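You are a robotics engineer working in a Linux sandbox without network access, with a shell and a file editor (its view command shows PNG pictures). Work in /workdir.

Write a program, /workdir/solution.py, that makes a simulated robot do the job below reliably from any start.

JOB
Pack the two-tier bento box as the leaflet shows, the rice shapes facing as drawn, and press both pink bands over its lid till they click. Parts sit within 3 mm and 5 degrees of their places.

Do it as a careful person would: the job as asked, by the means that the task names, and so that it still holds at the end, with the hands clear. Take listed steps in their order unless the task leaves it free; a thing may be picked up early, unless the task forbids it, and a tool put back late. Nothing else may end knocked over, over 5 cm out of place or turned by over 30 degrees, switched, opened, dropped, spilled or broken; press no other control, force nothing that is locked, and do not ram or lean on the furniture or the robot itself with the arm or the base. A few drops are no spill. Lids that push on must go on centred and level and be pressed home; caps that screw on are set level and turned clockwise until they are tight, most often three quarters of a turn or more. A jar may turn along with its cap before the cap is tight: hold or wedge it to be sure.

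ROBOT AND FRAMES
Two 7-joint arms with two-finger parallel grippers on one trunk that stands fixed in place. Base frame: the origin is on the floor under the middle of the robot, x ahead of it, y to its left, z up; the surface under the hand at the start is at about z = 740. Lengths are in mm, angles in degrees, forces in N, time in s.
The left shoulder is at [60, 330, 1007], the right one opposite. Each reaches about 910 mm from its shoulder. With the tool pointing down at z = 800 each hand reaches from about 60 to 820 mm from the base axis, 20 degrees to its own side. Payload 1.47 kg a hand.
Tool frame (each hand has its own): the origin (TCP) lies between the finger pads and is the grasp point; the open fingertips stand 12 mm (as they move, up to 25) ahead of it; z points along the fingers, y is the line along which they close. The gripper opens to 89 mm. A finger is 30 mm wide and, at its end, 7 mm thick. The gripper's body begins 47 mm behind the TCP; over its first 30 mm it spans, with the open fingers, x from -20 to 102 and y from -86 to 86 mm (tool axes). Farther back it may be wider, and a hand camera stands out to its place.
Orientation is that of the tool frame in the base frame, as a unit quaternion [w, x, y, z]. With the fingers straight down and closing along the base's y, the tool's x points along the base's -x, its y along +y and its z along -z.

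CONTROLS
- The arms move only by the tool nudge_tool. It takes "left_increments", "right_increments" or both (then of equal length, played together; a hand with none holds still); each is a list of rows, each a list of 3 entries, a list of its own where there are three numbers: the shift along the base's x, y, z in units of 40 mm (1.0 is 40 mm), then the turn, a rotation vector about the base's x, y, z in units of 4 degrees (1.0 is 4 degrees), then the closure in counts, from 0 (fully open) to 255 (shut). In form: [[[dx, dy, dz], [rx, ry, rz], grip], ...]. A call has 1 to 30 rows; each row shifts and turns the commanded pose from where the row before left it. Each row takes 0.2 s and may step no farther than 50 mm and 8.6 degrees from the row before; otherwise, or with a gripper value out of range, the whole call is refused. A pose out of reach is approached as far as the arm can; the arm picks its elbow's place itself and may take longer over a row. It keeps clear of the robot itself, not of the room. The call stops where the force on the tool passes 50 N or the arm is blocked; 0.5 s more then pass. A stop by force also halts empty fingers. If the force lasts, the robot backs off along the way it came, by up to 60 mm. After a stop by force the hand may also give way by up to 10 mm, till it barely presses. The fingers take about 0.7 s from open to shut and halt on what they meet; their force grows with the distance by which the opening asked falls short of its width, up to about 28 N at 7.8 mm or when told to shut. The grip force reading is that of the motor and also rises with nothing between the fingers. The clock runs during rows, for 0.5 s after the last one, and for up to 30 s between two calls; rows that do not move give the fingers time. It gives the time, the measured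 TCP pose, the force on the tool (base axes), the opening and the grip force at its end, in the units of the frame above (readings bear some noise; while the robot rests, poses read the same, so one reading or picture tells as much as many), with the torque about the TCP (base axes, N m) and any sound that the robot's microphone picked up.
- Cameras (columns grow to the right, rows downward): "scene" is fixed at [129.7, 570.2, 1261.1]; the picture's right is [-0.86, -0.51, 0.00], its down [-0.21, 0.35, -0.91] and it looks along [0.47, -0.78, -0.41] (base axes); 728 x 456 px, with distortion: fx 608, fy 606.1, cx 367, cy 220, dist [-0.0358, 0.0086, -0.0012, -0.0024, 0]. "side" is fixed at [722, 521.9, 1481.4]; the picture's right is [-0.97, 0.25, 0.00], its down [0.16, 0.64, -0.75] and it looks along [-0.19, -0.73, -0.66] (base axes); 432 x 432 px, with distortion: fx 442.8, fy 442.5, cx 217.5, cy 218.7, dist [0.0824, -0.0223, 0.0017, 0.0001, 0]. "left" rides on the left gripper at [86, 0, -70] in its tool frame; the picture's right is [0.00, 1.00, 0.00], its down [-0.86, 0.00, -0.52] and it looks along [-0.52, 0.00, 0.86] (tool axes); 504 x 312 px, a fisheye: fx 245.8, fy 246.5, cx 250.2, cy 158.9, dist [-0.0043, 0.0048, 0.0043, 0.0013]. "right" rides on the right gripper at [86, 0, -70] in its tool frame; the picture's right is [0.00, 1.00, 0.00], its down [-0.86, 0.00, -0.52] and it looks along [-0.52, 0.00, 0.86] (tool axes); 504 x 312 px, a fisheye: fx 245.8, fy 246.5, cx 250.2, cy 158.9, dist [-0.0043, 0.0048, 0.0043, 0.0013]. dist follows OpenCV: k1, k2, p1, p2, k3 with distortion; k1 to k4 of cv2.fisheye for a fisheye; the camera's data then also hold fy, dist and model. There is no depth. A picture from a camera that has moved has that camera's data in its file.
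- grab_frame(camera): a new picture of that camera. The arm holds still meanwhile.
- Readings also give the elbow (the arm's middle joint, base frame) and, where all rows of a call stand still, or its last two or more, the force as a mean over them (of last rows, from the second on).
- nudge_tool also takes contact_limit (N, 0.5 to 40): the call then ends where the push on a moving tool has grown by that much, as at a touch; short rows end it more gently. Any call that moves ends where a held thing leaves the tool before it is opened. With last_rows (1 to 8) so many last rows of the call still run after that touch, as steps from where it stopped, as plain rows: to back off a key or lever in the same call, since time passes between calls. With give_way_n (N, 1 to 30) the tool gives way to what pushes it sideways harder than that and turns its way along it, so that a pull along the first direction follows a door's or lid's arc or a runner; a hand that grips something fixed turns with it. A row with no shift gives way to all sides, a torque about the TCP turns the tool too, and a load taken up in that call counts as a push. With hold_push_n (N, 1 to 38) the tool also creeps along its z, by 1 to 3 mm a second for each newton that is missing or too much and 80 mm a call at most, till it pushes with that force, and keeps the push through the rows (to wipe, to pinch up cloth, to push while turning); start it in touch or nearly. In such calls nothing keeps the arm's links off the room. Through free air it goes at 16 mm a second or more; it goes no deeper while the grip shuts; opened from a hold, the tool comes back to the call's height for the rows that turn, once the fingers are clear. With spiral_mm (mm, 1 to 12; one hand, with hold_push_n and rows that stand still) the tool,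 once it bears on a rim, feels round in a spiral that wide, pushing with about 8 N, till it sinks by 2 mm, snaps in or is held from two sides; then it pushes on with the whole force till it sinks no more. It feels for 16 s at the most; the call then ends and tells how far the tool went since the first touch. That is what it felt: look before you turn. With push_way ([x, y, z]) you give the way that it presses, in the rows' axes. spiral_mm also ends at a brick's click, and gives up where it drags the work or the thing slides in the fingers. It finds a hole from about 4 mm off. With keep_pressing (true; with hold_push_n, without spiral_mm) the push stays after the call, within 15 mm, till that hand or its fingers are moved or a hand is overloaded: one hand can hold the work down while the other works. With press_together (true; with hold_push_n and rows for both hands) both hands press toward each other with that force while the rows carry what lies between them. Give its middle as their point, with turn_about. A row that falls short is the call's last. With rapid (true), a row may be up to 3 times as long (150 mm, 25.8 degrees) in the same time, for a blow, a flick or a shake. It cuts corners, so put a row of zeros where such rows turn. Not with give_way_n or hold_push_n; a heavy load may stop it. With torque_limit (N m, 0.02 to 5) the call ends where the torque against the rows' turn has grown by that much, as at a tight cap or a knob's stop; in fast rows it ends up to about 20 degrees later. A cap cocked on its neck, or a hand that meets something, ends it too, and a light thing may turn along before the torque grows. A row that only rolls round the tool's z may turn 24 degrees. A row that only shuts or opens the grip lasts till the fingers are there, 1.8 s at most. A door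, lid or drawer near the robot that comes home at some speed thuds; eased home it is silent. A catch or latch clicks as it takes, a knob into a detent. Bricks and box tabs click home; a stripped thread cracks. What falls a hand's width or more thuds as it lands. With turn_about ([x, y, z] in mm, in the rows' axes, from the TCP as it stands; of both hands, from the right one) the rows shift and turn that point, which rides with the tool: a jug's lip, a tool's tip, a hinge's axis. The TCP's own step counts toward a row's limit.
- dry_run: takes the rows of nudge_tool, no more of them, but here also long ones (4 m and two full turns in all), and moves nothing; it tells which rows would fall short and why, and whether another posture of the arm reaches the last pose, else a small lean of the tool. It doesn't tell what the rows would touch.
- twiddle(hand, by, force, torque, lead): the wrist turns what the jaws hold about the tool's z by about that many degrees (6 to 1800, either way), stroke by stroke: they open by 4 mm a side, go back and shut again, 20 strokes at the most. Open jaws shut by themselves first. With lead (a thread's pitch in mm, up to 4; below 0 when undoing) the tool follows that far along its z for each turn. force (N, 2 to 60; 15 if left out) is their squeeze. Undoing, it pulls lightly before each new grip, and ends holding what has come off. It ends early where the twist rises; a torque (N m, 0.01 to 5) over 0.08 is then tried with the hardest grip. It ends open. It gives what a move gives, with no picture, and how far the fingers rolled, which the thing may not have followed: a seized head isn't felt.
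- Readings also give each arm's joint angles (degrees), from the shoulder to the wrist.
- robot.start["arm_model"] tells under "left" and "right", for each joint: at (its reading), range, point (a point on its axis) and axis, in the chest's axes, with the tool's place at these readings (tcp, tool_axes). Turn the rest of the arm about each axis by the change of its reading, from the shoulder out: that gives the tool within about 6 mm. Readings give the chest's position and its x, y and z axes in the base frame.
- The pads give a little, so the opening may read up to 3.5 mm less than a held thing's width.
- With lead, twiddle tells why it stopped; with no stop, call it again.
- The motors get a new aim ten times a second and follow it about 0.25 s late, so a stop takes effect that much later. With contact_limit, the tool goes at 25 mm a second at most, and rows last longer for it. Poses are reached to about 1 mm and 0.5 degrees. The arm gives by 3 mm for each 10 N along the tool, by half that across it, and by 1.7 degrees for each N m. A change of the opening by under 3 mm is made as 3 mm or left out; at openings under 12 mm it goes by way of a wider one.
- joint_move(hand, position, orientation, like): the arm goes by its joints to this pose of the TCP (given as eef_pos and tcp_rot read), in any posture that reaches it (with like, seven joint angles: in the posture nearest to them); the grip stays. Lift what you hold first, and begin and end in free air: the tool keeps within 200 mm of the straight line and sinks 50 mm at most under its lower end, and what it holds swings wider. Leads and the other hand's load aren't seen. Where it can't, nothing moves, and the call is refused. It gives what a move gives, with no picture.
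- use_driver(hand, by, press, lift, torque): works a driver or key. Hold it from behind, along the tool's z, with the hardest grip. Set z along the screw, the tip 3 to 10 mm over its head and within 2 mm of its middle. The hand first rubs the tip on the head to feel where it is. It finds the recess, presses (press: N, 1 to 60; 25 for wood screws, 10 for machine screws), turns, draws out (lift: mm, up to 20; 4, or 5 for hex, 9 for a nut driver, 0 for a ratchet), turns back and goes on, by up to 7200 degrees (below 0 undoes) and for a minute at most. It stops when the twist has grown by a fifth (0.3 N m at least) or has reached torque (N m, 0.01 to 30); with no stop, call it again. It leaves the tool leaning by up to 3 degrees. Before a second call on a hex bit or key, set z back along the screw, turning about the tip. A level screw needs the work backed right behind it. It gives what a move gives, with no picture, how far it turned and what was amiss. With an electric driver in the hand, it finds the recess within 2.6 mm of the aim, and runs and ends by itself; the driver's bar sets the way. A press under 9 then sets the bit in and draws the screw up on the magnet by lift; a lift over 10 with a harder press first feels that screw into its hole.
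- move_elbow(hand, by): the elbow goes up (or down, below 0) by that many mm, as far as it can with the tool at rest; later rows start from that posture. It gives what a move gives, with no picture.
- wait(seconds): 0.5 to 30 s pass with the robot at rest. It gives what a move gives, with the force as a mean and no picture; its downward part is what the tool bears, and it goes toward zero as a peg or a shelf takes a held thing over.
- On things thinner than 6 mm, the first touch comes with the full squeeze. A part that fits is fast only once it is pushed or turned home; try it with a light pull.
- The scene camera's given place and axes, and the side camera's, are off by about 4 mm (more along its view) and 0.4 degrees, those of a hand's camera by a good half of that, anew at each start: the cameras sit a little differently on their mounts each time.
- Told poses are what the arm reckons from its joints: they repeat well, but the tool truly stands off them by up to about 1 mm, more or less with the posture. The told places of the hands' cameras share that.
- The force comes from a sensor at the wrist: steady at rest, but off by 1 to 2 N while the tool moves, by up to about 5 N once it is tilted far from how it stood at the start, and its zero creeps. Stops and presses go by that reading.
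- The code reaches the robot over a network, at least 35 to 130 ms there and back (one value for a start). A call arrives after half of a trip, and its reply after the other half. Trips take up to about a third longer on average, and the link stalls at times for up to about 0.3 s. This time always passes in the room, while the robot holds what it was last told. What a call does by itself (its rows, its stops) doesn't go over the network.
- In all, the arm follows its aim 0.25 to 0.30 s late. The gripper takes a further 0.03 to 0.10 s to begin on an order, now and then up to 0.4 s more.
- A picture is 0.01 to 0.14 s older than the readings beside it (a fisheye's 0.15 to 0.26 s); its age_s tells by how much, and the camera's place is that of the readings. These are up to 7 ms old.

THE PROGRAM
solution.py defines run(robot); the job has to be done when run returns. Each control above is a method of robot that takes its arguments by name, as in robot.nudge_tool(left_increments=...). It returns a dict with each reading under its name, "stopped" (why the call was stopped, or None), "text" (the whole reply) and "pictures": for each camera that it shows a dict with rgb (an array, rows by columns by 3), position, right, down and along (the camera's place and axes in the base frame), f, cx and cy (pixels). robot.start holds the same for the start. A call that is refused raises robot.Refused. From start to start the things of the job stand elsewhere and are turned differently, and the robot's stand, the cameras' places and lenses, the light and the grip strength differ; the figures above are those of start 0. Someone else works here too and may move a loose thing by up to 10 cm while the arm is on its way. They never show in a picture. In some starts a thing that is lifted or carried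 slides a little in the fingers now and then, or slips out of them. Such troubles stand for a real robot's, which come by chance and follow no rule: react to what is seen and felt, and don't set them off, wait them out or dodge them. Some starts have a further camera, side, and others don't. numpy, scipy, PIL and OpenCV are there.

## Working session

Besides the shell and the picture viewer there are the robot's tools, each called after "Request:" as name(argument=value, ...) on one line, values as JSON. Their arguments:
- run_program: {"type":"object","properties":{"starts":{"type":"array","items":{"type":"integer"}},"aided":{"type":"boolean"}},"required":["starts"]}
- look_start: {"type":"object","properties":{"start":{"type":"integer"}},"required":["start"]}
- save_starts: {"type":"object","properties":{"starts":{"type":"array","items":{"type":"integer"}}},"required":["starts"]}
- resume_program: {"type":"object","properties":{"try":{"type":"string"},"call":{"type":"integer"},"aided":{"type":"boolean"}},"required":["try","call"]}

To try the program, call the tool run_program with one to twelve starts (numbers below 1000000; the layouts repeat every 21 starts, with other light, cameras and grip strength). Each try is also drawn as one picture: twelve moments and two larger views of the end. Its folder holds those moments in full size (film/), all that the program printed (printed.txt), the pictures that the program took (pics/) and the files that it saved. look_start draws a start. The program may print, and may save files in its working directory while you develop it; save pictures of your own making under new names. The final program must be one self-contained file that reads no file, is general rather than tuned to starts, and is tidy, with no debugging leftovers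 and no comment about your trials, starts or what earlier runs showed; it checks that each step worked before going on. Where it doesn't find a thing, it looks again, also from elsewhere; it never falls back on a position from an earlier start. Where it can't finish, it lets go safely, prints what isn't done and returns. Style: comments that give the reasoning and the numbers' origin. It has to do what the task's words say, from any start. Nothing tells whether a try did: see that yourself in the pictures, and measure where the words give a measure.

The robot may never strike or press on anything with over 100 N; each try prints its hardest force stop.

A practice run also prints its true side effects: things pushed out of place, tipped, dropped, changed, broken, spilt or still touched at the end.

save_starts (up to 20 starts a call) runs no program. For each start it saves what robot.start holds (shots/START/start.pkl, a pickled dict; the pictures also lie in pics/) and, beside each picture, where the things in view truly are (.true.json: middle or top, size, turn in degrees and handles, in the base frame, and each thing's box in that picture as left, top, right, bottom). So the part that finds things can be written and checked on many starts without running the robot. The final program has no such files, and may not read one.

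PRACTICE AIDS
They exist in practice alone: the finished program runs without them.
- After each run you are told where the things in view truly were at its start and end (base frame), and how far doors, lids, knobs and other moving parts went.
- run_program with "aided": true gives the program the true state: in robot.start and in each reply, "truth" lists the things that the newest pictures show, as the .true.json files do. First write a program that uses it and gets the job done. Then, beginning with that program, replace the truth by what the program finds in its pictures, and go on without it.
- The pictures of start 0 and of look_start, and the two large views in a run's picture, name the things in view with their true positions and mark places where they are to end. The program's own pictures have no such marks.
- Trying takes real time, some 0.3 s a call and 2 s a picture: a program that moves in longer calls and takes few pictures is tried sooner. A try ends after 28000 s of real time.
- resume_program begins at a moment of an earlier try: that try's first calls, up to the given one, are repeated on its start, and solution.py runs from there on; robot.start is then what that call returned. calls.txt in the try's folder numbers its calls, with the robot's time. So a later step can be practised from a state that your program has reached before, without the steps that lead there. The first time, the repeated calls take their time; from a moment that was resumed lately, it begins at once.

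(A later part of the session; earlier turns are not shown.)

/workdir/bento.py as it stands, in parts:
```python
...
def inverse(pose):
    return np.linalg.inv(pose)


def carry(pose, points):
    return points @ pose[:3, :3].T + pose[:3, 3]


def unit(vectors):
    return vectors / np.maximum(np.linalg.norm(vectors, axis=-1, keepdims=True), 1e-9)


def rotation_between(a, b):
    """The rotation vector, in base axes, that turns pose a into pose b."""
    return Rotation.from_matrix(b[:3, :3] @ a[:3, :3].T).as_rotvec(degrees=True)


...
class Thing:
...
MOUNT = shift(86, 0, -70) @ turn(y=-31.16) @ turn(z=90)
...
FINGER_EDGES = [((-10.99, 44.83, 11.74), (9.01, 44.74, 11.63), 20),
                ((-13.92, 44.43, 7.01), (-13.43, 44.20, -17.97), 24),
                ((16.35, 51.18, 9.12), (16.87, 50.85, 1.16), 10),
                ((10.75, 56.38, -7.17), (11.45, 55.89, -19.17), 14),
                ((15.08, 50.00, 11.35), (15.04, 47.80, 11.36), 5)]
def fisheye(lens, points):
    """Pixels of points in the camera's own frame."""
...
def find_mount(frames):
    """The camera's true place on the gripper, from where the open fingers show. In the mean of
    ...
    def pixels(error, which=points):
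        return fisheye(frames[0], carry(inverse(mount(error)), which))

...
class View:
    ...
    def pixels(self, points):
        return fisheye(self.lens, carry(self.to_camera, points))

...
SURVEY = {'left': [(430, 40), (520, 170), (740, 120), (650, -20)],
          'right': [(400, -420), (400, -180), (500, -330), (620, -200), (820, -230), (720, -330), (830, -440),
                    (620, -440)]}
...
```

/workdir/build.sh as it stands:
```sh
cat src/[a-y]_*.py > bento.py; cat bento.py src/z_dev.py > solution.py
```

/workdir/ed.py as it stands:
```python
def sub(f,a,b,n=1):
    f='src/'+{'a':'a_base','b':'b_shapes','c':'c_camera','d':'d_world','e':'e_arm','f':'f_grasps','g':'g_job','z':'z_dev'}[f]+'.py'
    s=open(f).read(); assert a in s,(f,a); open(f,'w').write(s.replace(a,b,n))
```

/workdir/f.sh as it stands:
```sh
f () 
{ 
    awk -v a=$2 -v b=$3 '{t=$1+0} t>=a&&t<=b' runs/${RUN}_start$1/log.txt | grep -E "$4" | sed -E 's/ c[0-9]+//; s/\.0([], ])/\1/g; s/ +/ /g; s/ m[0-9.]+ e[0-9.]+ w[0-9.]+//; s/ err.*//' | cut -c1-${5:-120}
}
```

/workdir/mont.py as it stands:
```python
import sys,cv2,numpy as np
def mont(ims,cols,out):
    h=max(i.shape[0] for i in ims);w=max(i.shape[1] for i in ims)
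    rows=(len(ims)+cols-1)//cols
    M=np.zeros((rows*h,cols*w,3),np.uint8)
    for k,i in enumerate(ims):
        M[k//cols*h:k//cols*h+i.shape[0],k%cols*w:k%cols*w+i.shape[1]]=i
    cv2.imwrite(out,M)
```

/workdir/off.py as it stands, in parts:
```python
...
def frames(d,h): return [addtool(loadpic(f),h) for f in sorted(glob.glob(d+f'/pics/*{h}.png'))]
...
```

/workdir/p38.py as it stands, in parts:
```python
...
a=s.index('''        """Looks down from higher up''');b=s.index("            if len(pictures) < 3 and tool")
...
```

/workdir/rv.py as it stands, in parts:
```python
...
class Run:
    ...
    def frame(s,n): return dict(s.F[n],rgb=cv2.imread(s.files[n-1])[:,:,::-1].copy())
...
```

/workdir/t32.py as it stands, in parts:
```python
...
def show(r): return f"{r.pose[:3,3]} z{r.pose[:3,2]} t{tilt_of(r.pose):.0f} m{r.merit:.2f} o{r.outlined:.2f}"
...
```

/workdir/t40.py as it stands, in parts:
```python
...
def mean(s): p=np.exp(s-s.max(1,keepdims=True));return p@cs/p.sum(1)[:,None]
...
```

```bash
cd /workdir; RUN=069; . ./f.sh; f 145 0 61 "." 700 | head -20; f 145 760 1110 "." 160 | head -70; cat rv.py
```

```text
60s p12 survey wall -498 leaf [ 874. -335.] tray:0.41 box:0.31 tier:0.43 lid:0.26 band:0.30 band:0.27 divider:0.33 divider:0.29 divider:0.26 divider:0.24 roll:0.67 roll:0.61 pot:0.36 heart:0.45 heart:0.38 triangle:0.19 fish cake:0.33 cup:0.43 cup:0.32 tomato:0.49 meatball:0.37 rack:0.00
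773s p94 locate tier 768.9,94.5,740 y95.4 t0 m0.36 | true [768, 92, 766] y-84 t0
773s p94 take left 722.5,96.5,799.8 y-84.6 t15 [22 4 0 14]
784s p95 hover 767.6,94.7,739.8 y96.5 t0 | true [768, 92, 766] y-84 t0
787s p95 grip 3.8 25.7 [0.7 0.3 0.8]
790s p95 load 3.8 26.1 | true [768, 92, 766] y-84 t0
805s p96 stack 315.5,106,740 y-92.7 t0 | true [309, 105, 762] y-95 t0
805s p96 load 3.8 25.7 | true [258, 114, 830] y85 t0
809s p96 .. nudge_tool stopped in row 4 (left hand): touch [([361.8, 96.6, 844.6], [0.8, 0, 0.7])]
809s p96 release 316.3,105.3,784.3 y-93 t0.1 [0.8 0. 0.7] 26.3
812s p96 weak 14 14.7 0.1
817s p97 stack 315.4,100,779 y-90.5 t0 | true [314, 106, 808] y88 t4
817s p97 RESULT tier [0. 0.] 0,0,-0 y0 t0 true [-1. 5.] y183 t4 z779.0
820s p97 point tier left 0 270,172.4,854.3 y-0.5 t0.0
824s p97 .. nudge_tool stopped in row 15 (left hand): touch [([270.4, 172.1, 854.9], [1.2, 0.3, 0.9])]
827s p97 point tier left 0 360.8,27.6,854.3 y-0.5 t0.0
831s p97 .. nudge_tool stopped in row 14 (left hand): touch [([361.5, 27.9, 861.8], [0.9, 0.3, 1.1])]
833s p97 FEEL tier False | true [314, 106, 808] y88 t4
843s p99 locate tier 315.7,102,779 y-90.9 t0 m0.14 | true [314, 105, 808] y87 t4
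843s p99 take left 269.7,102.7,839.6 y89.1 t0 [22 4 0 14]
850s p100 hover 315.7,105.6,779.4 y-90.4 t0 | true [314, 105, 808] y87 t4
852s p100 grip 4.5 26.2 [1.5 1.1 3.9]
855s p100 load 3.8 26.4 | true [314, 105, 808] y87 t4
859s p101 stack 312.8,105,740 y-91 t0 | true [309, 106, 762] y-93 t0
859s p101 load 3.8 25.6 | true [365, 136, 830] y89 t0
864s p101 .. nudge_tool stopped in row 4 (left hand): touch [([267.2, 104.9, 843.3], [1, 0.1, 1.6])]
864s p101 release 313.5,104.5,781.7 y-91 t0.3 [1. 0.1 1.6] 25.7
867s p101 weak 14 14.7 0.1
872s p102 stack 314.4,99.5,779 y-88.9 t0 | true [313, 106, 808] y89 t4
872s p102 RESULT tier [0. 0.] 0,0,-0 y-0 t0 true [-0.9 3. ] y182 t4 z779.0
875s p102 point tier left 0 267.1,170.6,854.3 y1.1 t0.0
879s p102 .. nudge_tool stopped in row 15 (left hand): touch [([267.7, 170.4, 854.9], [0.8, 0.2, 1.8])]
882s p102 point tier left 0 361.8,28.4,854.3 y1.1 t0.0
885s p102 .. nudge_tool stopped in row 14 (left hand): touch [([361.7, 27.8, 861.8], [1, 0.1, 1.2])]
886s p102 FEEL tier False | true [313, 106, 808] y89 t4
894s p104 locate tier 312.6,104.7,779 y-88.1 t0 m0.11 | true [312, 105, 808] y89 t4
894s p104 take left 358.5,106.2,839.6 y91.9 t0 [22 4 0 14]
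904s p105 hover 311.9,101.1,779.4 y-88.4 t0 | true [312, 105, 808] y89 t4
907s p105 grip 3.8 26 [0.6 0.1 1.2]
910s p105 load 3.8 25.9 | true [312, 105, 808] y89 t4
914s p106 stack 316.3,103.2,740 y-88.9 t0 | true [310, 102, 762] y-91 t0
914s p106 load 3.8 26.1 | true [263, 136, 835] y91 t0
918s p106 .. nudge_tool stopped in row 4 (left hand): touch [([363.3, 103.9, 838.8], [0.6, 0.5, 1.3])]
918s p106 release 317.3,102.5,779 y-88.5 t0.2 [0.6 0.5 1.3] 25.6
921s p106 weak 14 14.7 0.0
926s p107 stack 317.1,96.8,779 y-86.8 t0 | true [315, 103, 808] y91 t4
926s p107 RESULT tier [0. 0.] 0,-0,0 y0 t0 true [-0.7 6. ] y182 t4 z779.0
929s p107 point tier left 0 267.1,166.1,854.3 y3.2 t0.0
933s p107 .. nudge_tool stopped in row 15 (left hand): touch [([267.5, 166.1, 854.9], [0.4, 0.7, 2.6])]
936s p107 point tier left 0 367.1,27.5,854.3 y3.2 t0.0
940s p107 .. nudge_tool stopped in row 15 (left hand): touch [([367.8, 27.1, 861.9], [0.6, 0, 1.9])]
941s p107 FEEL tier False | true [315, 103, 808] y91 t4
950s p109 locate tier 317.4,100.5,779 y-86.8 t0 m0.13 | true [316, 102, 808] y91 t4
950s p109 take left 271.5,97.9,839.6 y93.2 t0 [22 4 0 14]
957s p110 hover 317.4,102.3,779.2 y-86.8 t0 | true [316, 102, 808] y91 t4
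959s p110 grip 4.5 26.3 [1.4 0.7 4.1]
962s p110 load 3.8 26.2 | true [316, 102, 808] y91 t4
966s p111 stack 313.2,102.1,740 y-87.5 t0 | true [310, 103, 762] y-89 t0
966s p111 load 3.8 26.1 | true [364, 136, 830] y93 t0
971s p111 .. nudge_tool stopped in row 4 (left hand): touch [([268.5, 99.3, 843.9], [0.6, 0.2, 1.7])]
971s p111 release 315.1,101.8,781.2 y-87.4 t0.6 [0.6 0.2 1.7] 25.6
974s p111 weak 14 14.7 0.1
979s p112 stack 315.6,97.4,779 y-85.4 t0 | true [314, 103, 808] y93 t4
979s p112 RESULT tier [0. 0.] 0,-0,0 y0 t0 true [-0.7 4.1] y182 t4 z779.0
982s p112 point tier left 0 264,165.5,854.3 y4.6 t0.0
986s p112 .. nudge_tool stopped in row 15 (left hand): touch [([264.4, 165.4, 855], [0.9, 0.3, 1.4])]
989s p112 point tier left 0 367.2,29.3,854.3 y4.6 t0.0
993s p112 .. nudge_tool stopped in row 14 (left hand): touch [([367, 29.8, 861.8], [0.1, 0.3, 2.4])]
995s p112 FEEL tier False | true [314, 103, 808] y93 t4
1002s p114 locate tier 314.5,101.8,779 y-84.6 t0 m0.12 | true [314, 102, 808] y92 t4
1002s p114 take left 360.3,106.1,839.6 y95.4 t0 [22 4 0 14]
# rv.py: pictures of a run of the real program
import sys,glob,pickle,cv2,numpy as np
from bento import *
from mont import mont
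from off import draw,kind_of
np.set_printoptions(precision=1,suppress=True,linewidth=200)
class Run:
    def __init__(s,name):
        s.d=glob.glob(f'runs/{name}*')[0] if '_' not in name else f"runs/{name.split('_')[0]}_start{name.split('_')[1]}"
        s.F={f['n']:f for f in pickle.load(open(s.d+'/frames.pkl','rb'))}
        s.files=[f for f in sorted(glob.glob(s.d+'/pics/*.png'),key=lambda f:int(f.split('/')[-1].split('_')[0])) if '/000_' not in f]
        s.last={}
        for f in s.F.values(): s.last[f['side']]=f
    def frame(s,n): return dict(s.F[n],rgb=cv2.imread(s.files[n-1])[:,:,::-1].copy())
    def pic(s,n):
        f=s.frame(n);l=s.last[f['side']];return Picture(f,l['mount'],l['white'])
    def things(s,n): return [Thing(k,p) for k,p in s.F[n]['things']]
    def truth(s,n):
        out=[]
        for t in s.F[n]['truth'] or []:
            k=kind_of(t['name'])
            if k is None: continue
            sh=SHAPES[k];th=Thing(k,shift(*t['centre'])@turn(z=t['yaw'])@shift(0,-4.1*(k=='triangle'),-sh.height/2));th.t=t;out.append(th)
        return out
def zoom(p,things,c,r=60,k=3,others=None,g=.8):
    M=np.array([[k,0,-(c[0]-r)*k],[0,k,-(c[1]-r)*k]],float)
    im=cv2.warpAffine(np.clip(p.rgb,0,255).astype(np.uint8)[:,:,::-1].copy(),M,(int(2*r*k),int(2*r*k)),flags=cv2.INTER_CUBIC)
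    im=(255*(im/255.)**g).astype(np.uint8)
    for t in things:
        for _,pts,n in visible_outline(t,t.pose,p,[o for o in (others or things) if o is not t and o.kind not in('leaflets','tray')]):
            for u in p.pixels(pts)@M[:,:2].T+M[:,2]: cv2.circle(im,tuple(np.round(u).astype(int)),1,(255,255,0),-1)
    return im
class Fake:
    class Refused(Exception): pass
    def __init__(s,st): s.start=pickle.load(open(f'shots/{st}/start.pkl','rb'))
def job_at(R,n):
    j=Job(Fake(0));F=R.F[n];W=j.world;W.things=R.things(n);W.wall=F['wall'];W.left=F['left'];W.floor=TABLE;W.sill.pose=shift(y=W.wall)
    for h in j.hands:
        if h.side==F['side']: h.joints=F['joints'];h.tool=h.aim=F['tool'];h.opening=F['opening'];j.hand=h
        h.mount=R.last[h.side]['mount']
    o=j.hand.other;o.joints=o.posture(REST[o.side])[0];o.tool=o.aim=REST[o.side];o.settle()
    return j
if __name__=='__main__':
    R=Run(sys.argv[1]);ims=[]
    k=float(sys.argv[2])
    for n in map(int,sys.argv[4:]):
        p=R.pic(n);im=draw(p,[t for t in R.things(n) if t.kind not in('leaflets','tray')],k if k>1 else 1)
        cv2.putText(im,str(n),(2,14),0,.5,(0,255,255),1);ims.append(im if k>=1 else cv2.resize(im,None,fx=k,fy=k,interpolation=cv2.INTER_AREA))
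    mont(ims,int(sys.argv[3]),'v/a.png')
```

```bash
cd /workdir; cat src/c_camera.py
```

```text
# ------------------------------------------------------------------------------------- pictures

# Colours after white balance, as angle and length of (log R/G, log B/G) and as brightness:
# (hue, its spread, least and most length, least and most brightness), read off the parts.
COLOURS = {
    'red': (-3, 11, .40, 9, 20, 999),
    'tomato': (-8, 9, .60, 9, 50, 999),
    'orange': (-27, 14, .58, 9, 30, 999),
    'brown': (-25, 19, -1, .85, -99, 999),
    'yellow': (-78, 18, .55, 9, 40, 999),
    'green': (-128, 32, .25, 9, 15, 999),
    'blue': (122, 30, .50, 9, 30, 999),
    'slate': (130, 40, .08, .50, 25, 200),
    'pink': (19, 15, .17, 9, 50, 999),
    'rose': (12, 13, .17, .9, 40, 999),
    'white': (0, 999, -1, .24, 80, 999),
    'rim': (-29, 14, .30, 9, 70, 999),
    # Glare may turn a divider's top white.
    'light': (0, 999, -1, 9, 80, 999),
    # The black lid mirrors the lamps, so it may be of any brightness.
    'lacquer': (0, 999, -1, .11, -99, 999),
    'sauce': (-20, 60, -1, 9, -99, 999),
}
# The camera's nominal place on the gripper; the columns are the picture's right, down and along.
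MOUNT = shift(86, 0, -70) @ turn(y=-31.16) @ turn(z=90)
# Edges of one open finger that show against anything (tool frame), and how many points on each.
FINGER_EDGES = [((-10.99, 44.83, 11.74), (9.01, 44.74, 11.63), 20),
                ((-13.92, 44.43, 7.01), (-13.43, 44.20, -17.97), 24),
                ((16.35, 51.18, 9.12), (16.87, 50.85, 1.16), 10),
                ((10.75, 56.38, -7.17), (11.45, 55.89, -19.17), 14),
                ((15.08, 50.00, 11.35), (15.04, 47.80, 11.36), 5)]


def fisheye(lens, points):
    """Pixels of points in the camera's own frame."""
    across = np.maximum(np.hypot(points[..., 0], points[..., 1]), 1e-9)
    angle = np.arctan2(across, points[..., 2])
    square, k = angle * angle, lens['dist']
    scale = angle * (1 + square * (k[0] + square * (k[1] + square * (k[2] + square * k[3])))) / across
    return np.stack([lens['f'] * scale * points[..., 0] + lens['cx'],
                     lens['fy'] * scale * points[..., 1] + lens['cy']], -1)


def sample(image, pixels):
    pixels = pixels.astype(np.float32)
    return cv2.remap(image, pixels[..., 0], pixels[..., 1], cv2.INTER_LINEAR)


def surroundings(image):
    """The median of the 100 px round each pixel, for values up to 255."""
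    return cv2.resize(cv2.medianBlur(np.minimum(image[::4, ::4], 255).astype(np.uint8), 25), image.shape[::-1])


def peak(rows, index):
    """Where the parabola through each row's entry and its two neighbours peaks."""
    index = np.clip(index, 1, rows.shape[1] - 2)
    a, b, c = (rows[np.arange(len(rows)), index + i] for i in (-1, 0, 1))
    return index + np.clip((a - c) / (2 * np.minimum(a - 2 * b + c, -1e-6)), -1, 1)


def find_mount(frames):
    """The camera's true place on the gripper, from where the open fingers show. In the mean of
    many frames the room blurs away and the dark fingers stay sharp."""
    grey = np.mean([frame['rgb'].mean(2) for frame in frames], 0)
    edges = [(np.linspace(a, b, n) * (1, s, 1), s) for s in (-1, 1) for a, b, n in FINGER_EDGES]
    points = np.vstack([p for p, _ in edges])
    along = np.vstack([np.gradient(p, axis=0) for p, _ in edges])
    middles = np.vstack([np.tile((5, 47 * s, -5), (len(p), 1)) for p, s in edges])

    def mount(error):
        return MOUNT @ shift(*error[:3]) @ turn(*-error[3:])

    def pixels(error, which=points):
        return fisheye(frames[0], carry(inverse(mount(error)), which))

    error = np.zeros(6)
    for reach in (14, 6, 3, 2):
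        at = pixels(error)
        normal = unit(pixels(error, points + along) - at)[:, ::-1] * (-1, 1)
        normal *= np.sign(((at - pixels(error, middles)) * normal).sum(1))[:, None]
        steps = np.arange(-reach - 1, reach + 1.1, .25)
        line = at[:, None] + normal[:, None] * steps[:, None]
        profile = ndimage.map_coordinates(grey, [line[..., 1], line[..., 0]])
        rise = profile[:, 6:] - profile[:, :-6]
        seen = at + normal * (steps[3] + .25 * peak(rise, rise.argmax(1)))[:, None]
        # Mounts are off by about 2.5 mm and 0.25 degrees; edges are good to 0.6 px.
        error = least_squares(lambda e: np.r_[((pixels(e) - seen) * normal).sum(1),
                                              .6 * e[:3] / 2.5, .6 * e[3:] / .25],
                              error, loss='soft_l1', f_scale=.5).x
    return mount(error)


def find_white(frames):
    """Gains that make paper and plaster neutral. They are the pale things that stand behind the
    parts; glare on the wood would mislead."""
    behind = np.mgrid[900:1400:15, -700:600:15, TABLE:TABLE + 1].reshape(3, -1).T
    pale = []
    for frame in frames:
        pixels = fisheye(frame, carry(inverse(frame['tool'] @ MOUNT), behind))
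        inside = (np.abs(pixels - (250, 100)) < (215, 92)).all(1)
        pale.append(frame['rgb'][tuple(pixels[inside, ::-1].astype(int).T)] + 1.0)
    pale = np.vstack(pale)
    pale = pale[(pale.min(1) > .7 * pale.max(1)) & (pale.max(1) < 250) & (pale.min(1) > 100)]
    return np.median(pale.mean(1, keepdims=True) / pale, 0) if len(pale) > 30 else np.ones(3)


class View:
    """What a hand's camera has before it, with the tool at a pose and the jaws at an opening."""

    def __init__(self, lens, tool, opening, mount):
        self.lens, self.tool = lens, tool
        self.eye, self.to_camera = (tool @ mount)[:3, 3], inverse(tool @ mount)
        # The lens lights a circle of 265 px; the fingers and the gripper's body hide the rest.
        self.clear = np.zeros(lens['rgb'].shape[:2], np.uint8)
        cv2.circle(self.clear, (round(lens['cx']), round(lens['cy'])), 255, 1, -1)
        self.clear[:2] = self.clear[292:] = self.clear[:, :3] = self.clear[:, -3:] = 0
        for box in box_corners(hand_boxes(round(opening))[:8]):
            self.paint(self.clear, carry(tool, box), 0, 2)

    def pixels(self, points):
        return fisheye(self.lens, carry(self.to_camera, points))

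    def outline(self, corners, step):
        """Points a step apart on a convex piece's outline, with their outward normals."""
        rays = corners - self.eye
        ahead = unit(unit(rays).mean(0))
        right = unit(np.cross(ahead, (.31, .89, .33)))
        flat = rays @ np.array([right, np.cross(ahead, right)]).T / np.maximum(rays @ ahead, 1)[:, None]
        loop = corners[cv2.convexHull(flat.astype(np.float32), returnPoints=False)[:, 0]]
        sides = np.roll(loop, -1, 0) - loop
        # Lengths as they show: a side that runs along the ray gets no points.
        lengths = np.linalg.norm(np.cross(sides, unit(loop - self.eye)), axis=1) + 1e-9
        ends = np.cumsum(lengths)
        at = np.arange(min(step, ends[-1]) / 2, ends[-1], step)
        side = np.searchsorted(ends, at)
        points = loop[side] + sides[side] * (1 - (ends[side] - at) / lengths[side])[:, None]
        return points, unit(np.cross(sides[side], points - self.eye))

    def paint(self, mask, corners, value, grow):
        points, _ = self.outline(corners, 3)
        if carry(self.to_camera, points)[:, 2].max() > 0:
            polygon = [np.round(self.pixels(points)).astype(np.int32)]
            cv2.fillPoly(mask, polygon, value)
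            cv2.polylines(mask, polygon, True, value, 2 * grow)

    def shows(self, points):
        pixels = np.round(self.pixels(points)).astype(int)
        rows, columns = self.clear.shape
        return self.clear[np.clip(pixels[..., 1], 0, rows - 1), np.clip(pixels[..., 0], 0, columns - 1)] > 0


class Picture(View):
    """A hand camera's frame, to which the tool's pose and opening of that moment were added."""

    def __init__(self, frame, mount, white):
        super().__init__(frame, frame['tool'], frame['opening'], mount)
        self.rgb = (frame['rgb'] * white).astype(np.float32)
        smooth = cv2.GaussianBlur(self.rgb, (0, 0), .7)
        logs = np.log(smooth + 8)
        a, b = logs[..., 0] - logs[..., 1], logs[..., 2] - logs[..., 1]
        self.hue, self.vivid, self.bright = np.degrees(np.arctan2(b, a)), np.hypot(a, b), smooth.max(2)
        self.shares = {}

    def unlike_wood(self, brown):
        """The meatball has the wood's hue, but it is speckled, and by 0.1 to 0.3 more vivid than
        the wood round it, which stays under 0.4."""
        vivid = np.where(brown, np.minimum(self.vivid, .4), 0)
        around = np.maximum(surroundings(255 * vivid) / 255, np.median(vivid[brown]) if brown.any() else 0)
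        grey = np.log(self.rgb.sum(2) + 24)
        speckle = np.abs(cv2.GaussianBlur(grey, (0, 0), 1) - cv2.GaussianBlur(grey, (0, 0), 2.5))
        speckle = cv2.GaussianBlur(np.minimum(speckle, .08), (0, 0), 1.5)
        return np.sqrt(ramp(cv2.GaussianBlur(self.vivid, (0, 0), 1) - around, 0, .15) * ramp(speckle, .005, .04))

    def share(self, colour):
        """How much each pixel is of that colour, 0 to 1."""
        if colour not in self.shares:
            hue, spread, dull, vivid, dark, bright = COLOURS[colour]
            if colour in ('tomato', 'orange'):
                # Where they are brightly lit, these turn toward yellow.
                glow = 10 * ramp(self.bright, 140, 200)
                hue, spread = hue - glow, spread + glow
            share = ramp(np.abs(wrap(self.hue - hue)), 1.3 * spread, .7 * spread)
            share *= ramp(self.vivid, dull - .05, dull + .05) * ramp(self.vivid, vivid + .05, vivid - .05)
            share *= ramp(self.bright, dark - 12, dark + 12) * ramp(self.bright, bright + 12, bright - 12)
            if colour == 'brown':
                share *= self.unlike_wood(share > .5)
            if colour == 'sauce':
                # It shows at most 0.7 of the brightness of what it stands on.
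                share *= ramp(self.bright / (surroundings(self.bright) + 1.0), .92, .72)
            if colour == 'white':
                # Glare makes the wood and the tray pale too, but seldom quite as pale.
                share *= ramp(self.vivid, .35, .07) * (1 - self.share('slate') * ramp(self.bright, 175, 145))
            self.shares[colour] = share.astype(np.float32)
        return self.shares[colour]


def hidden(points, eye, things, grow=.5):
    """Which points have one of the things between them and the eye."""
    result = np.zeros(len(points), bool)
    for thing in things:
        to_thing = inverse(thing.pose)
        start = carry(to_thing, points)[:, None]
        way = carry(to_thing, eye) - start
        way = np.where(np.abs(way) < 1e-6, 1e-6, way)
        low = (thing.shape.bounds[:, 0] - grow - start) / way
        high = (thing.shape.bounds[:, 1] + grow - start) / way
        enter, leave = np.minimum(low, high).max(2), np.maximum(low, high).min(2)
        result |= ((np.maximum(enter, .01) < leave) & (enter < 1)).any(1)
    return result


# ------------------------------------------------------------------------------------- fitting

# How far a fit may stray from its start: x, y, z, then the turns about them.
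STANDING = np.array([30, 30, .02, .02, .02, 60])
ROUGH = np.array([30, 30, 2, .02, .02, 60])
FREE = np.array([30, 30, 10, 25, 25, 60])
NEARLY_STANDING = np.array([30, 30, .7, .02, .02, 60])
# How far edges are looked for in each round of a fit, in px.
NARROW, WIDE = (6, 4, 2.5, 2, 2), (8, 5, 3, 2, 2)
# Brightness counts half as much as colour, since shadows and glare make edges too.
EDGE_WEIGHTS = (np.eye(3) - .5 / 3).astype(np.float32)
# Where a stronger edge lies close by (a highlight on the box's black rim, the other side of a
# cup's rim or of a divider's top), only this change of red, green and blue counts.
EDGE_CHANGES = {'red': (-1, .5, .5), 'rim': (-.5, -1, 0), 'light': (.5, -1.2, 0)}


def visible_outline(thing, pose, picture, others):
    """For each colour the points of a thing's outline that a picture shows, with normals."""
    # Dividers have no play in their slots, and so help to measure their holder.
    for slot in (step.place for step in thing.contents if step.kind == 'divider'):
        yield from visible_outline(Thing('divider top', None), pose @ shift(*slot), picture, others)
    others = [other for other in others if other is not thing]
    pieces = [(colour, carry(pose, piece)) for colour, piece in thing.shape.looks]
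    step = np.clip(thing.shape.radius / 12, 2, 8)
    outlines = [picture.outline(piece, step) for _, piece in pieces]
    depths = [np.linalg.norm(piece.mean(0) - picture.eye) for _, piece in pieces]
    for i, ((colour, _), (points, normals)) in enumerate(zip(pieces, outlines)):
        keep = picture.shows(points + 2 * normals) & picture.shows(points)
        if not keep.any():
            continue
        keep &= ~hidden(points, picture.eye, others)
        probes = picture.pixels(points + normals)
        for j, (loop, _) in enumerate(outlines):
            # A piece in front of another colour keeps its outline there.
            if j != i and (pieces[j][0] == colour or depths[j] < depths[i]):
                polygon = picture.pixels(loop).astype(np.float32)
                keep &= [cv2.pointPolygonTest(polygon, tuple(p), False) < 0 for p in probes.tolist()]
        if keep.any():
            yield colour, points[keep], normals[keep]


def find_edges(picture, colour, points, normals, reach):
    """Looks across an outline, up to reach px, for the step from a colour to anything else.
    Returns the offsets in px, px per mm, and from 0 to 1: how sharp each step is, how well its
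    colours fit, and the colour's step at the outline itself."""
    at = picture.pixels(points)
    across = picture.pixels(points + normals) - at
    scale = np.linalg.norm(across, axis=1)
    steps = np.arange(-reach - 6, reach + 6.1, .5)
    line = at[:, None] + unit(across)[:, None] * steps[:, None]
    rise = ndimage.gaussian_filter1d(sample(picture.rgb, line), 1.4, axis=1, order=1)
    if colour in EDGE_CHANGES:
        rise = np.maximum(rise @ EDGE_CHANGES[colour], 0)
    else:
        rise = np.linalg.norm(rise @ EDGE_WEIGHTS, axis=2)
    rise, steps = 2 * rise[:, 12:-12], steps[12:-12]
    share = ndimage.uniform_filter1d(sample(picture.share(colour), line), 5, axis=1)
    # Colours are compared 2 px to either side; the meatball's speckle takes 5 px to fade.
    apart = 10 if colour == 'brown' else 4
    inside, outside = (share[:, 12 + way:12 + way + len(steps)] for way in (-4, apart))
    contrast = .15 + .25 * inside + .6 * np.maximum(inside - outside, 0)
    crest = rise >= ndimage.maximum_filter1d(rise, 3, axis=1)
    crest[:, [0, -1]] = False
    merit = crest * np.sqrt(rise) * contrast * np.exp(-.5 * (steps / reach) ** 2)
    best, rows = merit.argmax(1), np.arange(len(at))
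    return (steps[0] + .5 * peak(rise, best), scale, crest[rows, best] * ramp(rise[rows, best], 1, 9),
            contrast[rows, best], (inside - outside)[:, len(steps) // 2])


class Fit:
    """edges: the share of the outline that lies on an edge of the thing's colour. weakest: the
    same for the sides that fit worst; a box that was moved lengthwise still has its long sides on
    edges. contrast: how much more of the colour shows just inside the outline than just outside.
    outlined: the share on any sharp edge, which stays under 0.3 by chance and still tells where
    glare washes the colour out. strain: how far the pictures disagree, in units of their errors.
    count: how many points of the outline were in view."""

    def __init__(self, pose, edges=0.0, weakest=0.0, contrast=0.0, outlined=0.0, strain=0.0, count=0):
        self.pose, self.edges, self.weakest, self.outlined = pose, edges, weakest, outlined
        self.merit = max(contrast * edges ** .5, .6 * (outlined - .28), 0) / (1 + strain ** 2 / 10)
        self.all_round, self.support = weakest > .45 * edges, self.merit * count


def fit(thing, start, pictures, others, freedom, reaches=NARROW, anchor=None):
    """Moves a pose until the thing's outlines lie on edges. The arm's told pose errs by about
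    0.5 mm and 0.3 degrees, so the thing may show a little aside in each picture. It may not in
    the anchor picture: the pose then holds for the tool as it stood for that one."""
    # A cup is modelled as solid, but a ball shows in it.
    harmless = ('leaflets', 'tray') + ('cup',) * (thing.kind in BALLS)
    others = [o for o in others if o.kind not in harmless and distance(o.pose, start) < o.shape.radius + 220]
    slack = [.01 if p is anchor else .5 + .005 * np.linalg.norm(p.eye - start[:3, 3]) for p in pictures]
    prior = np.diag(np.r_[freedom, np.repeat(slack, 3)] ** -2.0)
    pose, moved = start, np.zeros(len(prior))
    for reach in reaches:
        middle, rows = carry(pose, thing.shape.middle), []
        for i, picture in enumerate(pictures):
            aside = slice(6 + 3 * i, 9 + 3 * i)
            for colour, points, normals in visible_outline(thing, shift(*moved[aside]) @ pose, picture, others):
                offset, scale, sharp, apt, contrast = find_edges(picture, colour, points, normals, reach)
                slope = np.zeros((len(points), len(moved)))
                slope[:, :3] = slope[:, aside] = normals
                slope[:, 3:6] = np.radians(np.cross(points - middle, normals))
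                rows.append(np.c_[offset, sharp, apt, contrast, scale, slope * scale[:, None]])
        if not rows:
            return Fit(pose)
        rows = np.vstack(rows)
        (offset, sharp, apt, contrast, scale), slope, step = rows.T[:5], rows[:, 5:], np.zeros(len(moved))
        for spread in np.array([1, .6, .35, .25]) * reach:
            # Neighbouring points share their errors, so each counts as good to 2 px only.
            weight = sharp * apt / (1 + ((offset - slope @ step) / spread) ** 2) / 4
            step = np.linalg.solve(slope.T * weight @ slope + prior, slope.T * weight @ offset - prior @ moved)
        moved += step
        pose = shift(*step[:3]) @ about(middle, turn(*step[3:6])) @ pose
    if not thing.shape.repeat:
        pose = pose @ turn(z=-yaw_of(inverse(start) @ pose))
    on_edge = sharp * np.exp(-.5 * ((offset - slope @ step) / np.maximum(.7, .5 * scale)) ** 2)
    facing = (unit(slope[:, :2]) @ turn(z=yaw_of(pose))[:2, :2]) ** 4
    weakest = (apt * on_edge @ facing / (facing.sum(0) + 1)).min()
    strain = np.linalg.norm(moved[6:] / np.repeat(slack, 3)) / len(pictures) ** .5
    contrast, outlined = np.sum([contrast, on_edge], 1) / (len(rows) + 10)
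    return Fit(pose, (apt * on_edge).mean(), weakest, contrast, outlined, strain, len(rows))


def shades(picture, points):
    """Brightness at points, on a log scale. The food's patterns are clearest in green."""
    return np.log(sample(picture.rgb, picture.pixels(points))[..., 1] + 8)


def mottle(picture, pose, finest, coarsest):
    """How much the brightness varies, over lengths in a range, on a disc of 9 mm round a pose."""
    grid = np.stack(np.mgrid[-9:9.1:.5, -9:9.1:.5, :1], -1)[:, :, 0]
    sharp, blurred = (cv2.GaussianBlur(shades(picture, carry(pose, grid)), (0, 0), 2 * length)
                      for length in (finest, coarsest))
    return (sharp - blurred)[np.linalg.norm(grid, axis=2) < 9].std()


def roughness(picture, pose):
    """Fine mottle against coarse mottle, which does not hang on the light."""
    return mottle(picture, pose, .2, .6) / mottle(picture, pose, 1.2, 3)


def rings(picture, pose):
    """How much more the brightness changes outward from a pose than round it."""
    radii, angles = np.mgrid[3:11:.5, 0:2 * np.pi:.1]
    outward = np.stack([np.cos(angles), np.sin(angles), 0 * angles], -1)
    across, along = (np.subtract(*(shades(picture, carry(pose, radii[..., None] * outward + step * way))
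                                   for step in (.6, -.6))).std() for way in (outward, np.cross(UP, outward)))
    return across / along


def ball_in_cup(thing, cup, picture):
    """The pose of a ball in the cup at a pose, seen from above, or None. The cup's floor is 4 mm
    thick, and the ball has 4 mm of play. The two are of much the same colour, but an empty cup is
    plain (a mottle of up to 0.1, a ball's 0.2 and more), and the ball's edge mirrors the cup's rim as
    a thin bright ring. The meatball is lumpy, so each fifth of that ring may lie up to 0.8 mm
    farther in or out."""
    middle = cup @ shift(z=4 + 13)
    if mottle(picture, middle, .4, 5) < .145:
        return None
    angles, centres = np.radians(np.arange(0, 360, 6)), np.mgrid[-4:4.1:.25, -4:4.1:.25, :1].reshape(3, -1).T
    circle, centres = np.c_[np.cos(angles), np.sin(angles), 0 * angles], centres[np.linalg.norm(centres, axis=1) <= 4]
    circles = np.array([shades(picture, carry(middle, centres[:, None] + radius * circle))
                        for radius in thing.shape.radius + np.linspace(-2, 2, 11)])
    ridge = sum(np.clip(circles[3:-3] - beside, -.3, .3) for beside in (circles[:-6], circles[6:]))
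    arcs = ndimage.uniform_filter1d(ridge, len(angles) // 5, mode='wrap')
    return cup @ shift(*centres[arcs.max(0).mean(1).argmax()] + 4 * UP)


def uncertainty(thing, view, others):
    """By how many mm a fit of a standing thing may err in a view. Points are good to 1.5 px each,
    but the thing's height and all its edges may also be off together, by 0.7 mm."""
    known = np.diag(np.array([4, 4, .7, 4, .7]) ** -2.0)
    for _, points, normals in visible_outline(thing, thing.pose, view, others):
        lever = np.cross(points - thing.middle, normals)[:, 2] / 70
        scale = view.lens['f'] / np.linalg.norm(points - view.eye, axis=1) / 1.5
        rows = np.c_[normals, lever, np.ones(len(points))] * scale[:, None]
        known = known + rows.T @ rows
    return np.sqrt(np.diag(inverse(known))[[0, 1, 3]].sum())
```

```bash
cd /workdir; cat > t53.py <<'E'
from rv import *
import sys
for nm in sys.argv[1:]:
    R=Run(nm)
    out=[]
    for side in ('left','right'):
        m=R.last[side]['mount'];e=inverse(MOUNT)@m
        out.append((side,e[:3,3].round(1),np.round(rotation_between(np.eye(4),e),2),R.last[side]['white'].round(2).tolist()))
    print(nm,out)
E
OMP_NUM_THREADS=1 python t53.py 069_145 069_146 069_139; OMP_NUM_THREADS=1 python rv.py 069_145 2 2 16 20 21 47
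```

```text
069_145 [('left', array([-3. ,  3.2, -6.5]), array([ 0.7,  0.7, -2.6]), [1.02, 0.99, 0.99]), ('right', array([ 0.2, -1.2, -2.2]), array([-0. ,  0.2,  0.1]), [0.96, 0.99, 1.06])]
069_146 [('left', array([-1. , -0.2, -7.9]), array([0.1, 0.3, 0.1]), [0.94, 0.99, 1.06]), ('right', array([ 1.8, -0.2,  1.7]), array([-0.1,  0.1, -0.2]), [0.93, 1.0, 1.08])]
069_139 [('left', array([-0.6,  0.5,  2.5]), array([-0.1,  0.4, -0.1]), [0.97, 1.02, 1.01]), ('right', array([-1.6, -0.8,  3.9]), array([-0.2,  0. ,  0. ]), [0.98, 1.01, 1.01])]
```

View /workdir/v/a.png

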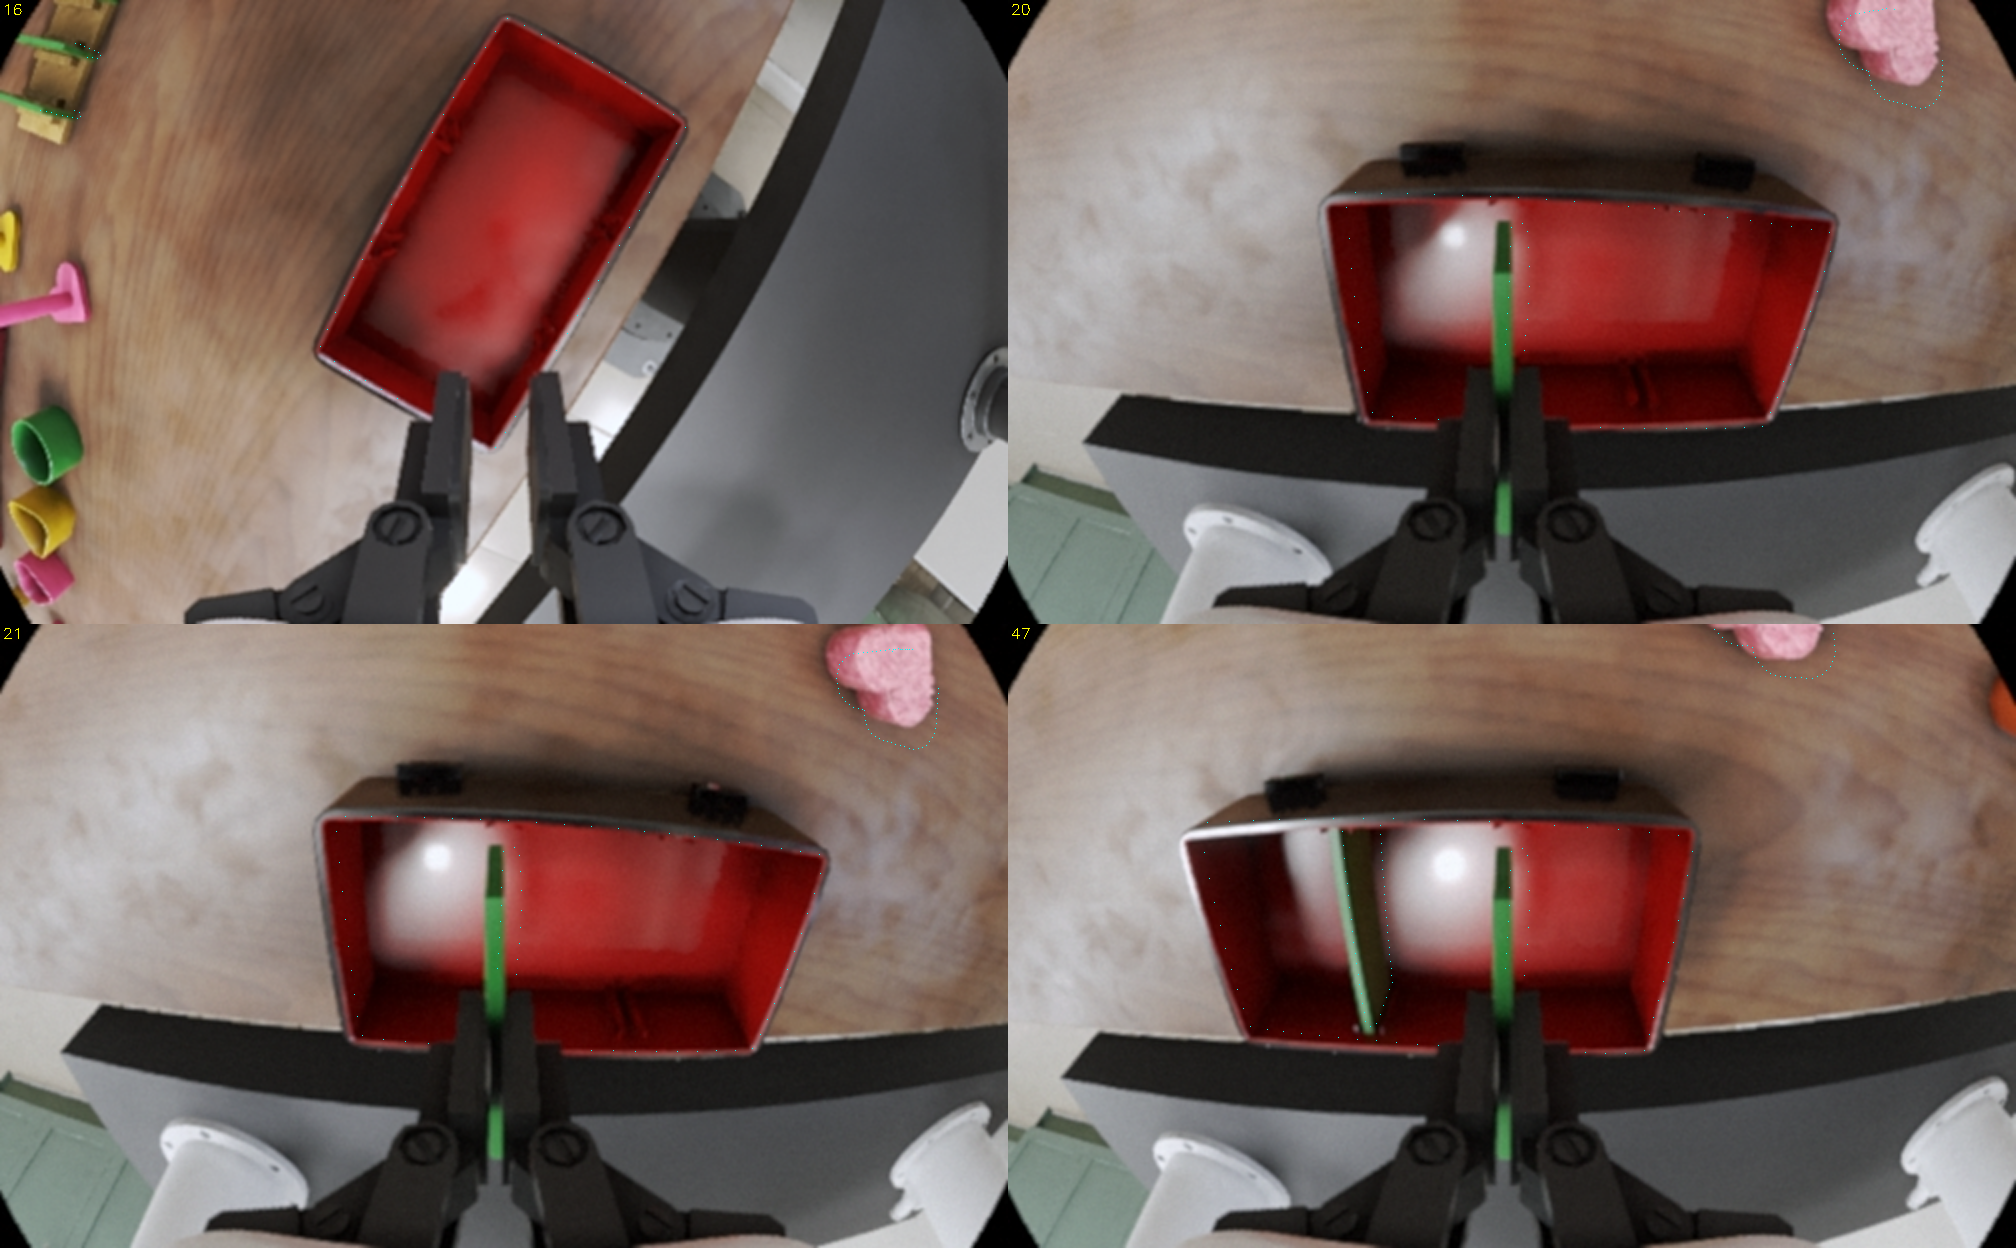

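```bash
cd /workdir; cat > t54.py <<'E'
from rv import *
import sys
ims=[]
for nm,side in (('069_145','left'),('069_146','left')):
    R=Run(nm)
    fr=[R.frame(n) for n in sorted(R.F) if R.F[n]['side']==side][:len(SURVEY[side])]
    m=find_mount(fr)
    g=np.mean([f['rgb'].mean(2) for f in fr],0)
    k=4
    im=cv2.cvtColor(cv2.resize(np.clip(g*1.6,0,255).astype(np.uint8),None,fx=k,fy=k,interpolation=cv2.INTER_CUBIC),cv2.COLOR_GRAY2BGR)
    pts=np.vstack([np.linspace(a,b,n)*(1,s,1) for s in(-1,1) for a,b,n in FINGER_EDGES])
    for mm,c in((m,(0,255,255)),(MOUNT,(0,0,255))):
        for u in fisheye(fr[0],carry(inverse(mm),pts)): cv2.circle(im,tuple(np.round((u+.5)*k-.5).astype(int)),1,c,-1)
    ims.append(im[170*k:290*k,100*k:404*k])
cv2.imwrite('v/a.png',np.vstack(ims))
E
OMP_NUM_THREADS=1 python t54.py; ls runs | sed 's/_.*//' | sort | uniq -c | tail -20; ls runs/*/frames.pkl | wc -l
```

```text
      8 046
      1 047
      1 048
      1 049
      1 050
      1 051
      1 052
      8 053
      1 054
      1 055
     10 056
      1 057
      1 058
      1 059
     12 060
     12 061
     12 062
     12 063
      8 068
     12 069
186
```

View /workdir/v/a.png

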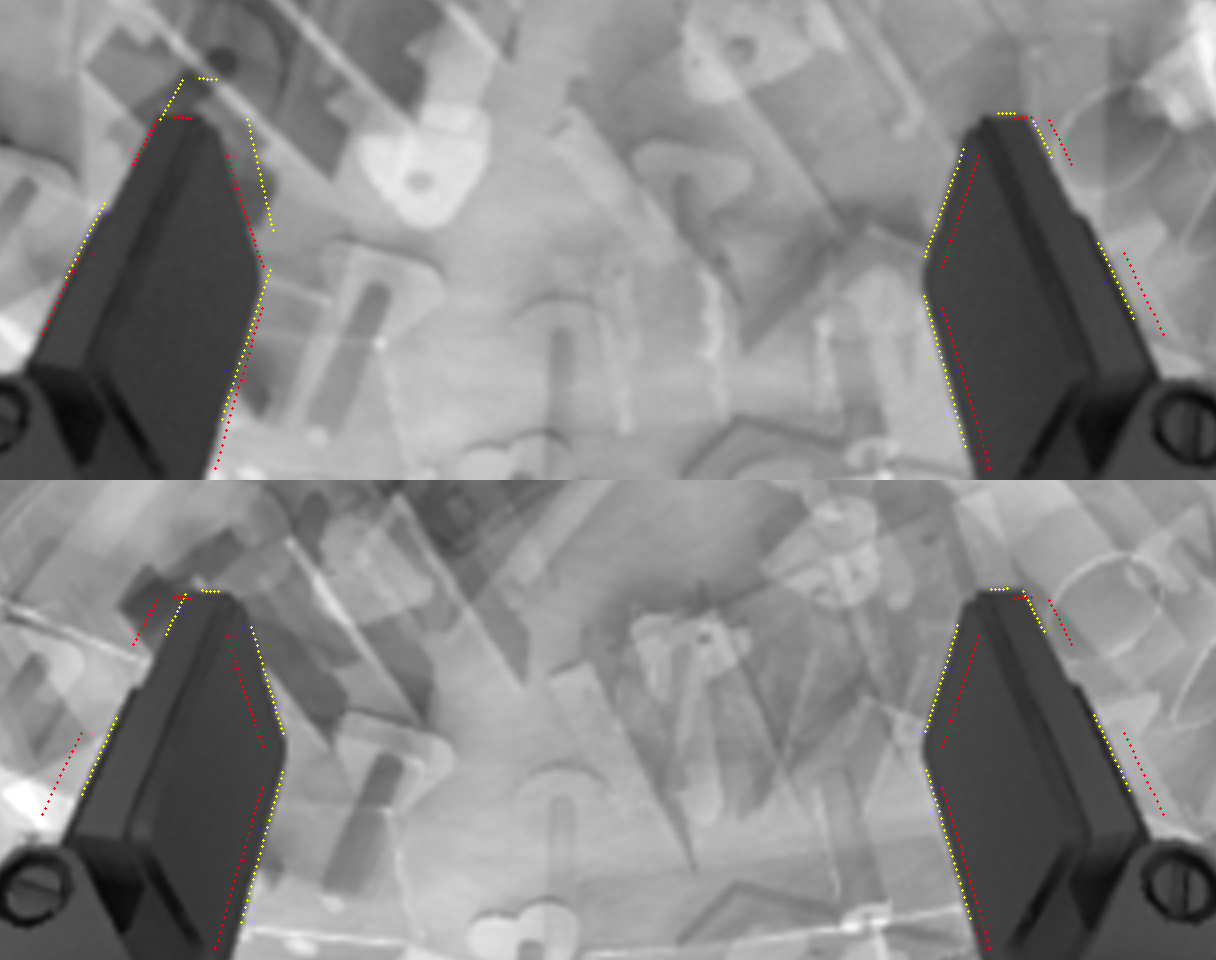

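```bash
cd /workdir; cp -r src src_069; cp bento.py bento_069.py; cat > p46.py <<'E'
from ed import sub
sub('c','''    """The camera's true place on the gripper, from where the open fingers show. In the mean of
    many frames the room blurs away and the dark fingers stay sharp."""
    grey = np.mean([frame['rgb'].mean(2) for frame in frames], 0)
''','''    """The camera's true place on the gripper, from where the open fingers show. In the mean of
    many frames the room blurs away and the dark fingers stay sharp."""
    greys = np.array([frame['rgb'].mean(2) for frame in frames], np.float32)
''')
sub('c','''    error = np.zeros(6)
    for reach in (14, 6, 3, 2):
        at = pixels(error)
        normal = unit(pixels(error, points + along) - at)[:, ::-1] * (-1, 1)
        normal *= np.sign(((at - pixels(error, middles)) * normal).sum(1))[:, None]
        steps = np.arange(-reach - 1, reach + 1.1, .25)
        line = at[:, None] + normal[:, None] * steps[:, None]
        profile = ndimage.map_coordinates(grey, [line[..., 1], line[..., 0]])
''','''    def outward(error):
        normal = unit(pixels(error, points + along) - pixels(error))[:, ::-1] * (-1, 1)
        return normal * np.sign(((pixels(error) - pixels(error, middles)) * normal).sum(1))[:, None]

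    # Single edges may be mistaken for those of dark things behind them. So all likely shifts are tried
    # first with the fingers as a whole, against the brightest that each pixel has shown.
    shifts = np.mgrid[-9:9.1:.5, -9:9.1:.5, -13:13.1].reshape(3, -1).T
    at, normal = fisheye(frames[0], carry(inverse(MOUNT), points) - shifts[:, None]), outward(np.zeros(6))
    outside, inside = (ndimage.map_coordinates(greys.max(0), (at + by * normal).T[::-1], order=1) for by in (2, -2))
    error = np.r_[shifts[np.minimum((outside + 8) / (inside + 8), 2).sum(0).argmax()], 0, 0, 0]
    for reach in (3, 2, 2):
        at, normal = pixels(error), outward(error)
        steps = np.arange(-reach - 1, reach + 1.1, .25)
        line = at[:, None] + normal[:, None] * steps[:, None]
        profile = ndimage.map_coordinates(greys.mean(0), [line[..., 1], line[..., 0]])
''')
E
python p46.py; sh build.sh; cat > t55.py <<'E'
from rv import *
import bento_069 as old,time,os
rows=[]
for d in sorted(glob.glob('runs/*/frames.pkl'))[-110:]:
    nm=d.split('/')[1];nm=nm.split('_')[0]+'_'+nm.split('start')[1]
    try: R=Run(nm)
    except Exception as e: continue
    ns=sorted(R.F)
    if len(ns)<12 or [R.F[n]['side'] for n in ns[:12]]!=['left']*4+['right']*8: continue
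    for side in('left','right'):
        fr=[R.frame(n) for n in ns[:12] if R.F[n]['side']==side]
        t=time.time();m=find_mount(fr);t=time.time()-t;o=old.find_mount(fr)
        e=inverse(MOUNT)@m;d_=inverse(o)@m
        r=np.r_[e[:3,3],rotation_between(np.eye(4),e)];dd=np.r_[d_[:3,3],rotation_between(np.eye(4),d_)]
        rows.append(np.r_[r,dd])
        if np.abs(dd[:3]).max()>.3 or np.abs(dd[3:]).max()>.12 or np.abs(r[3:]).max()>.7: print(nm,side,r.round(2).tolist(),dd.round(2).tolist(),round(t,1))
rows=np.array(rows);np.set_printoptions(precision=2)
print(len(rows),rows.mean(0),rows.std(0),np.abs(rows).max(0),t,sep='\n')
E
OMP_NUM_THREADS=1 timeout 550 python t55.py
```

```text
046_61 left [-0.54, 0.96, -0.61, -0.05, 0.28, 0.07] [0.68, 0.05, 0.03, 0.1, -0.24, 0.19] 0.4
069_145 left [0.79, 0.1, -2.73, 0.12, 0.28, -0.07] [3.84, -2.88, 3.84, -0.63, -0.37, 2.56] 0.4
198
[-0.1   0.26  0.14 -0.04  0.14 -0.02  0.02 -0.01  0.02 -0.   -0.    0.01]
[1.19 1.23 2.96 0.09 0.14 0.13 0.28 0.2  0.27 0.04 0.03 0.18]
[3.71 3.13 8.75 0.35 0.59 0.46 3.84 2.88 3.84 0.63 0.37 2.56]
0.4550454616546631
```

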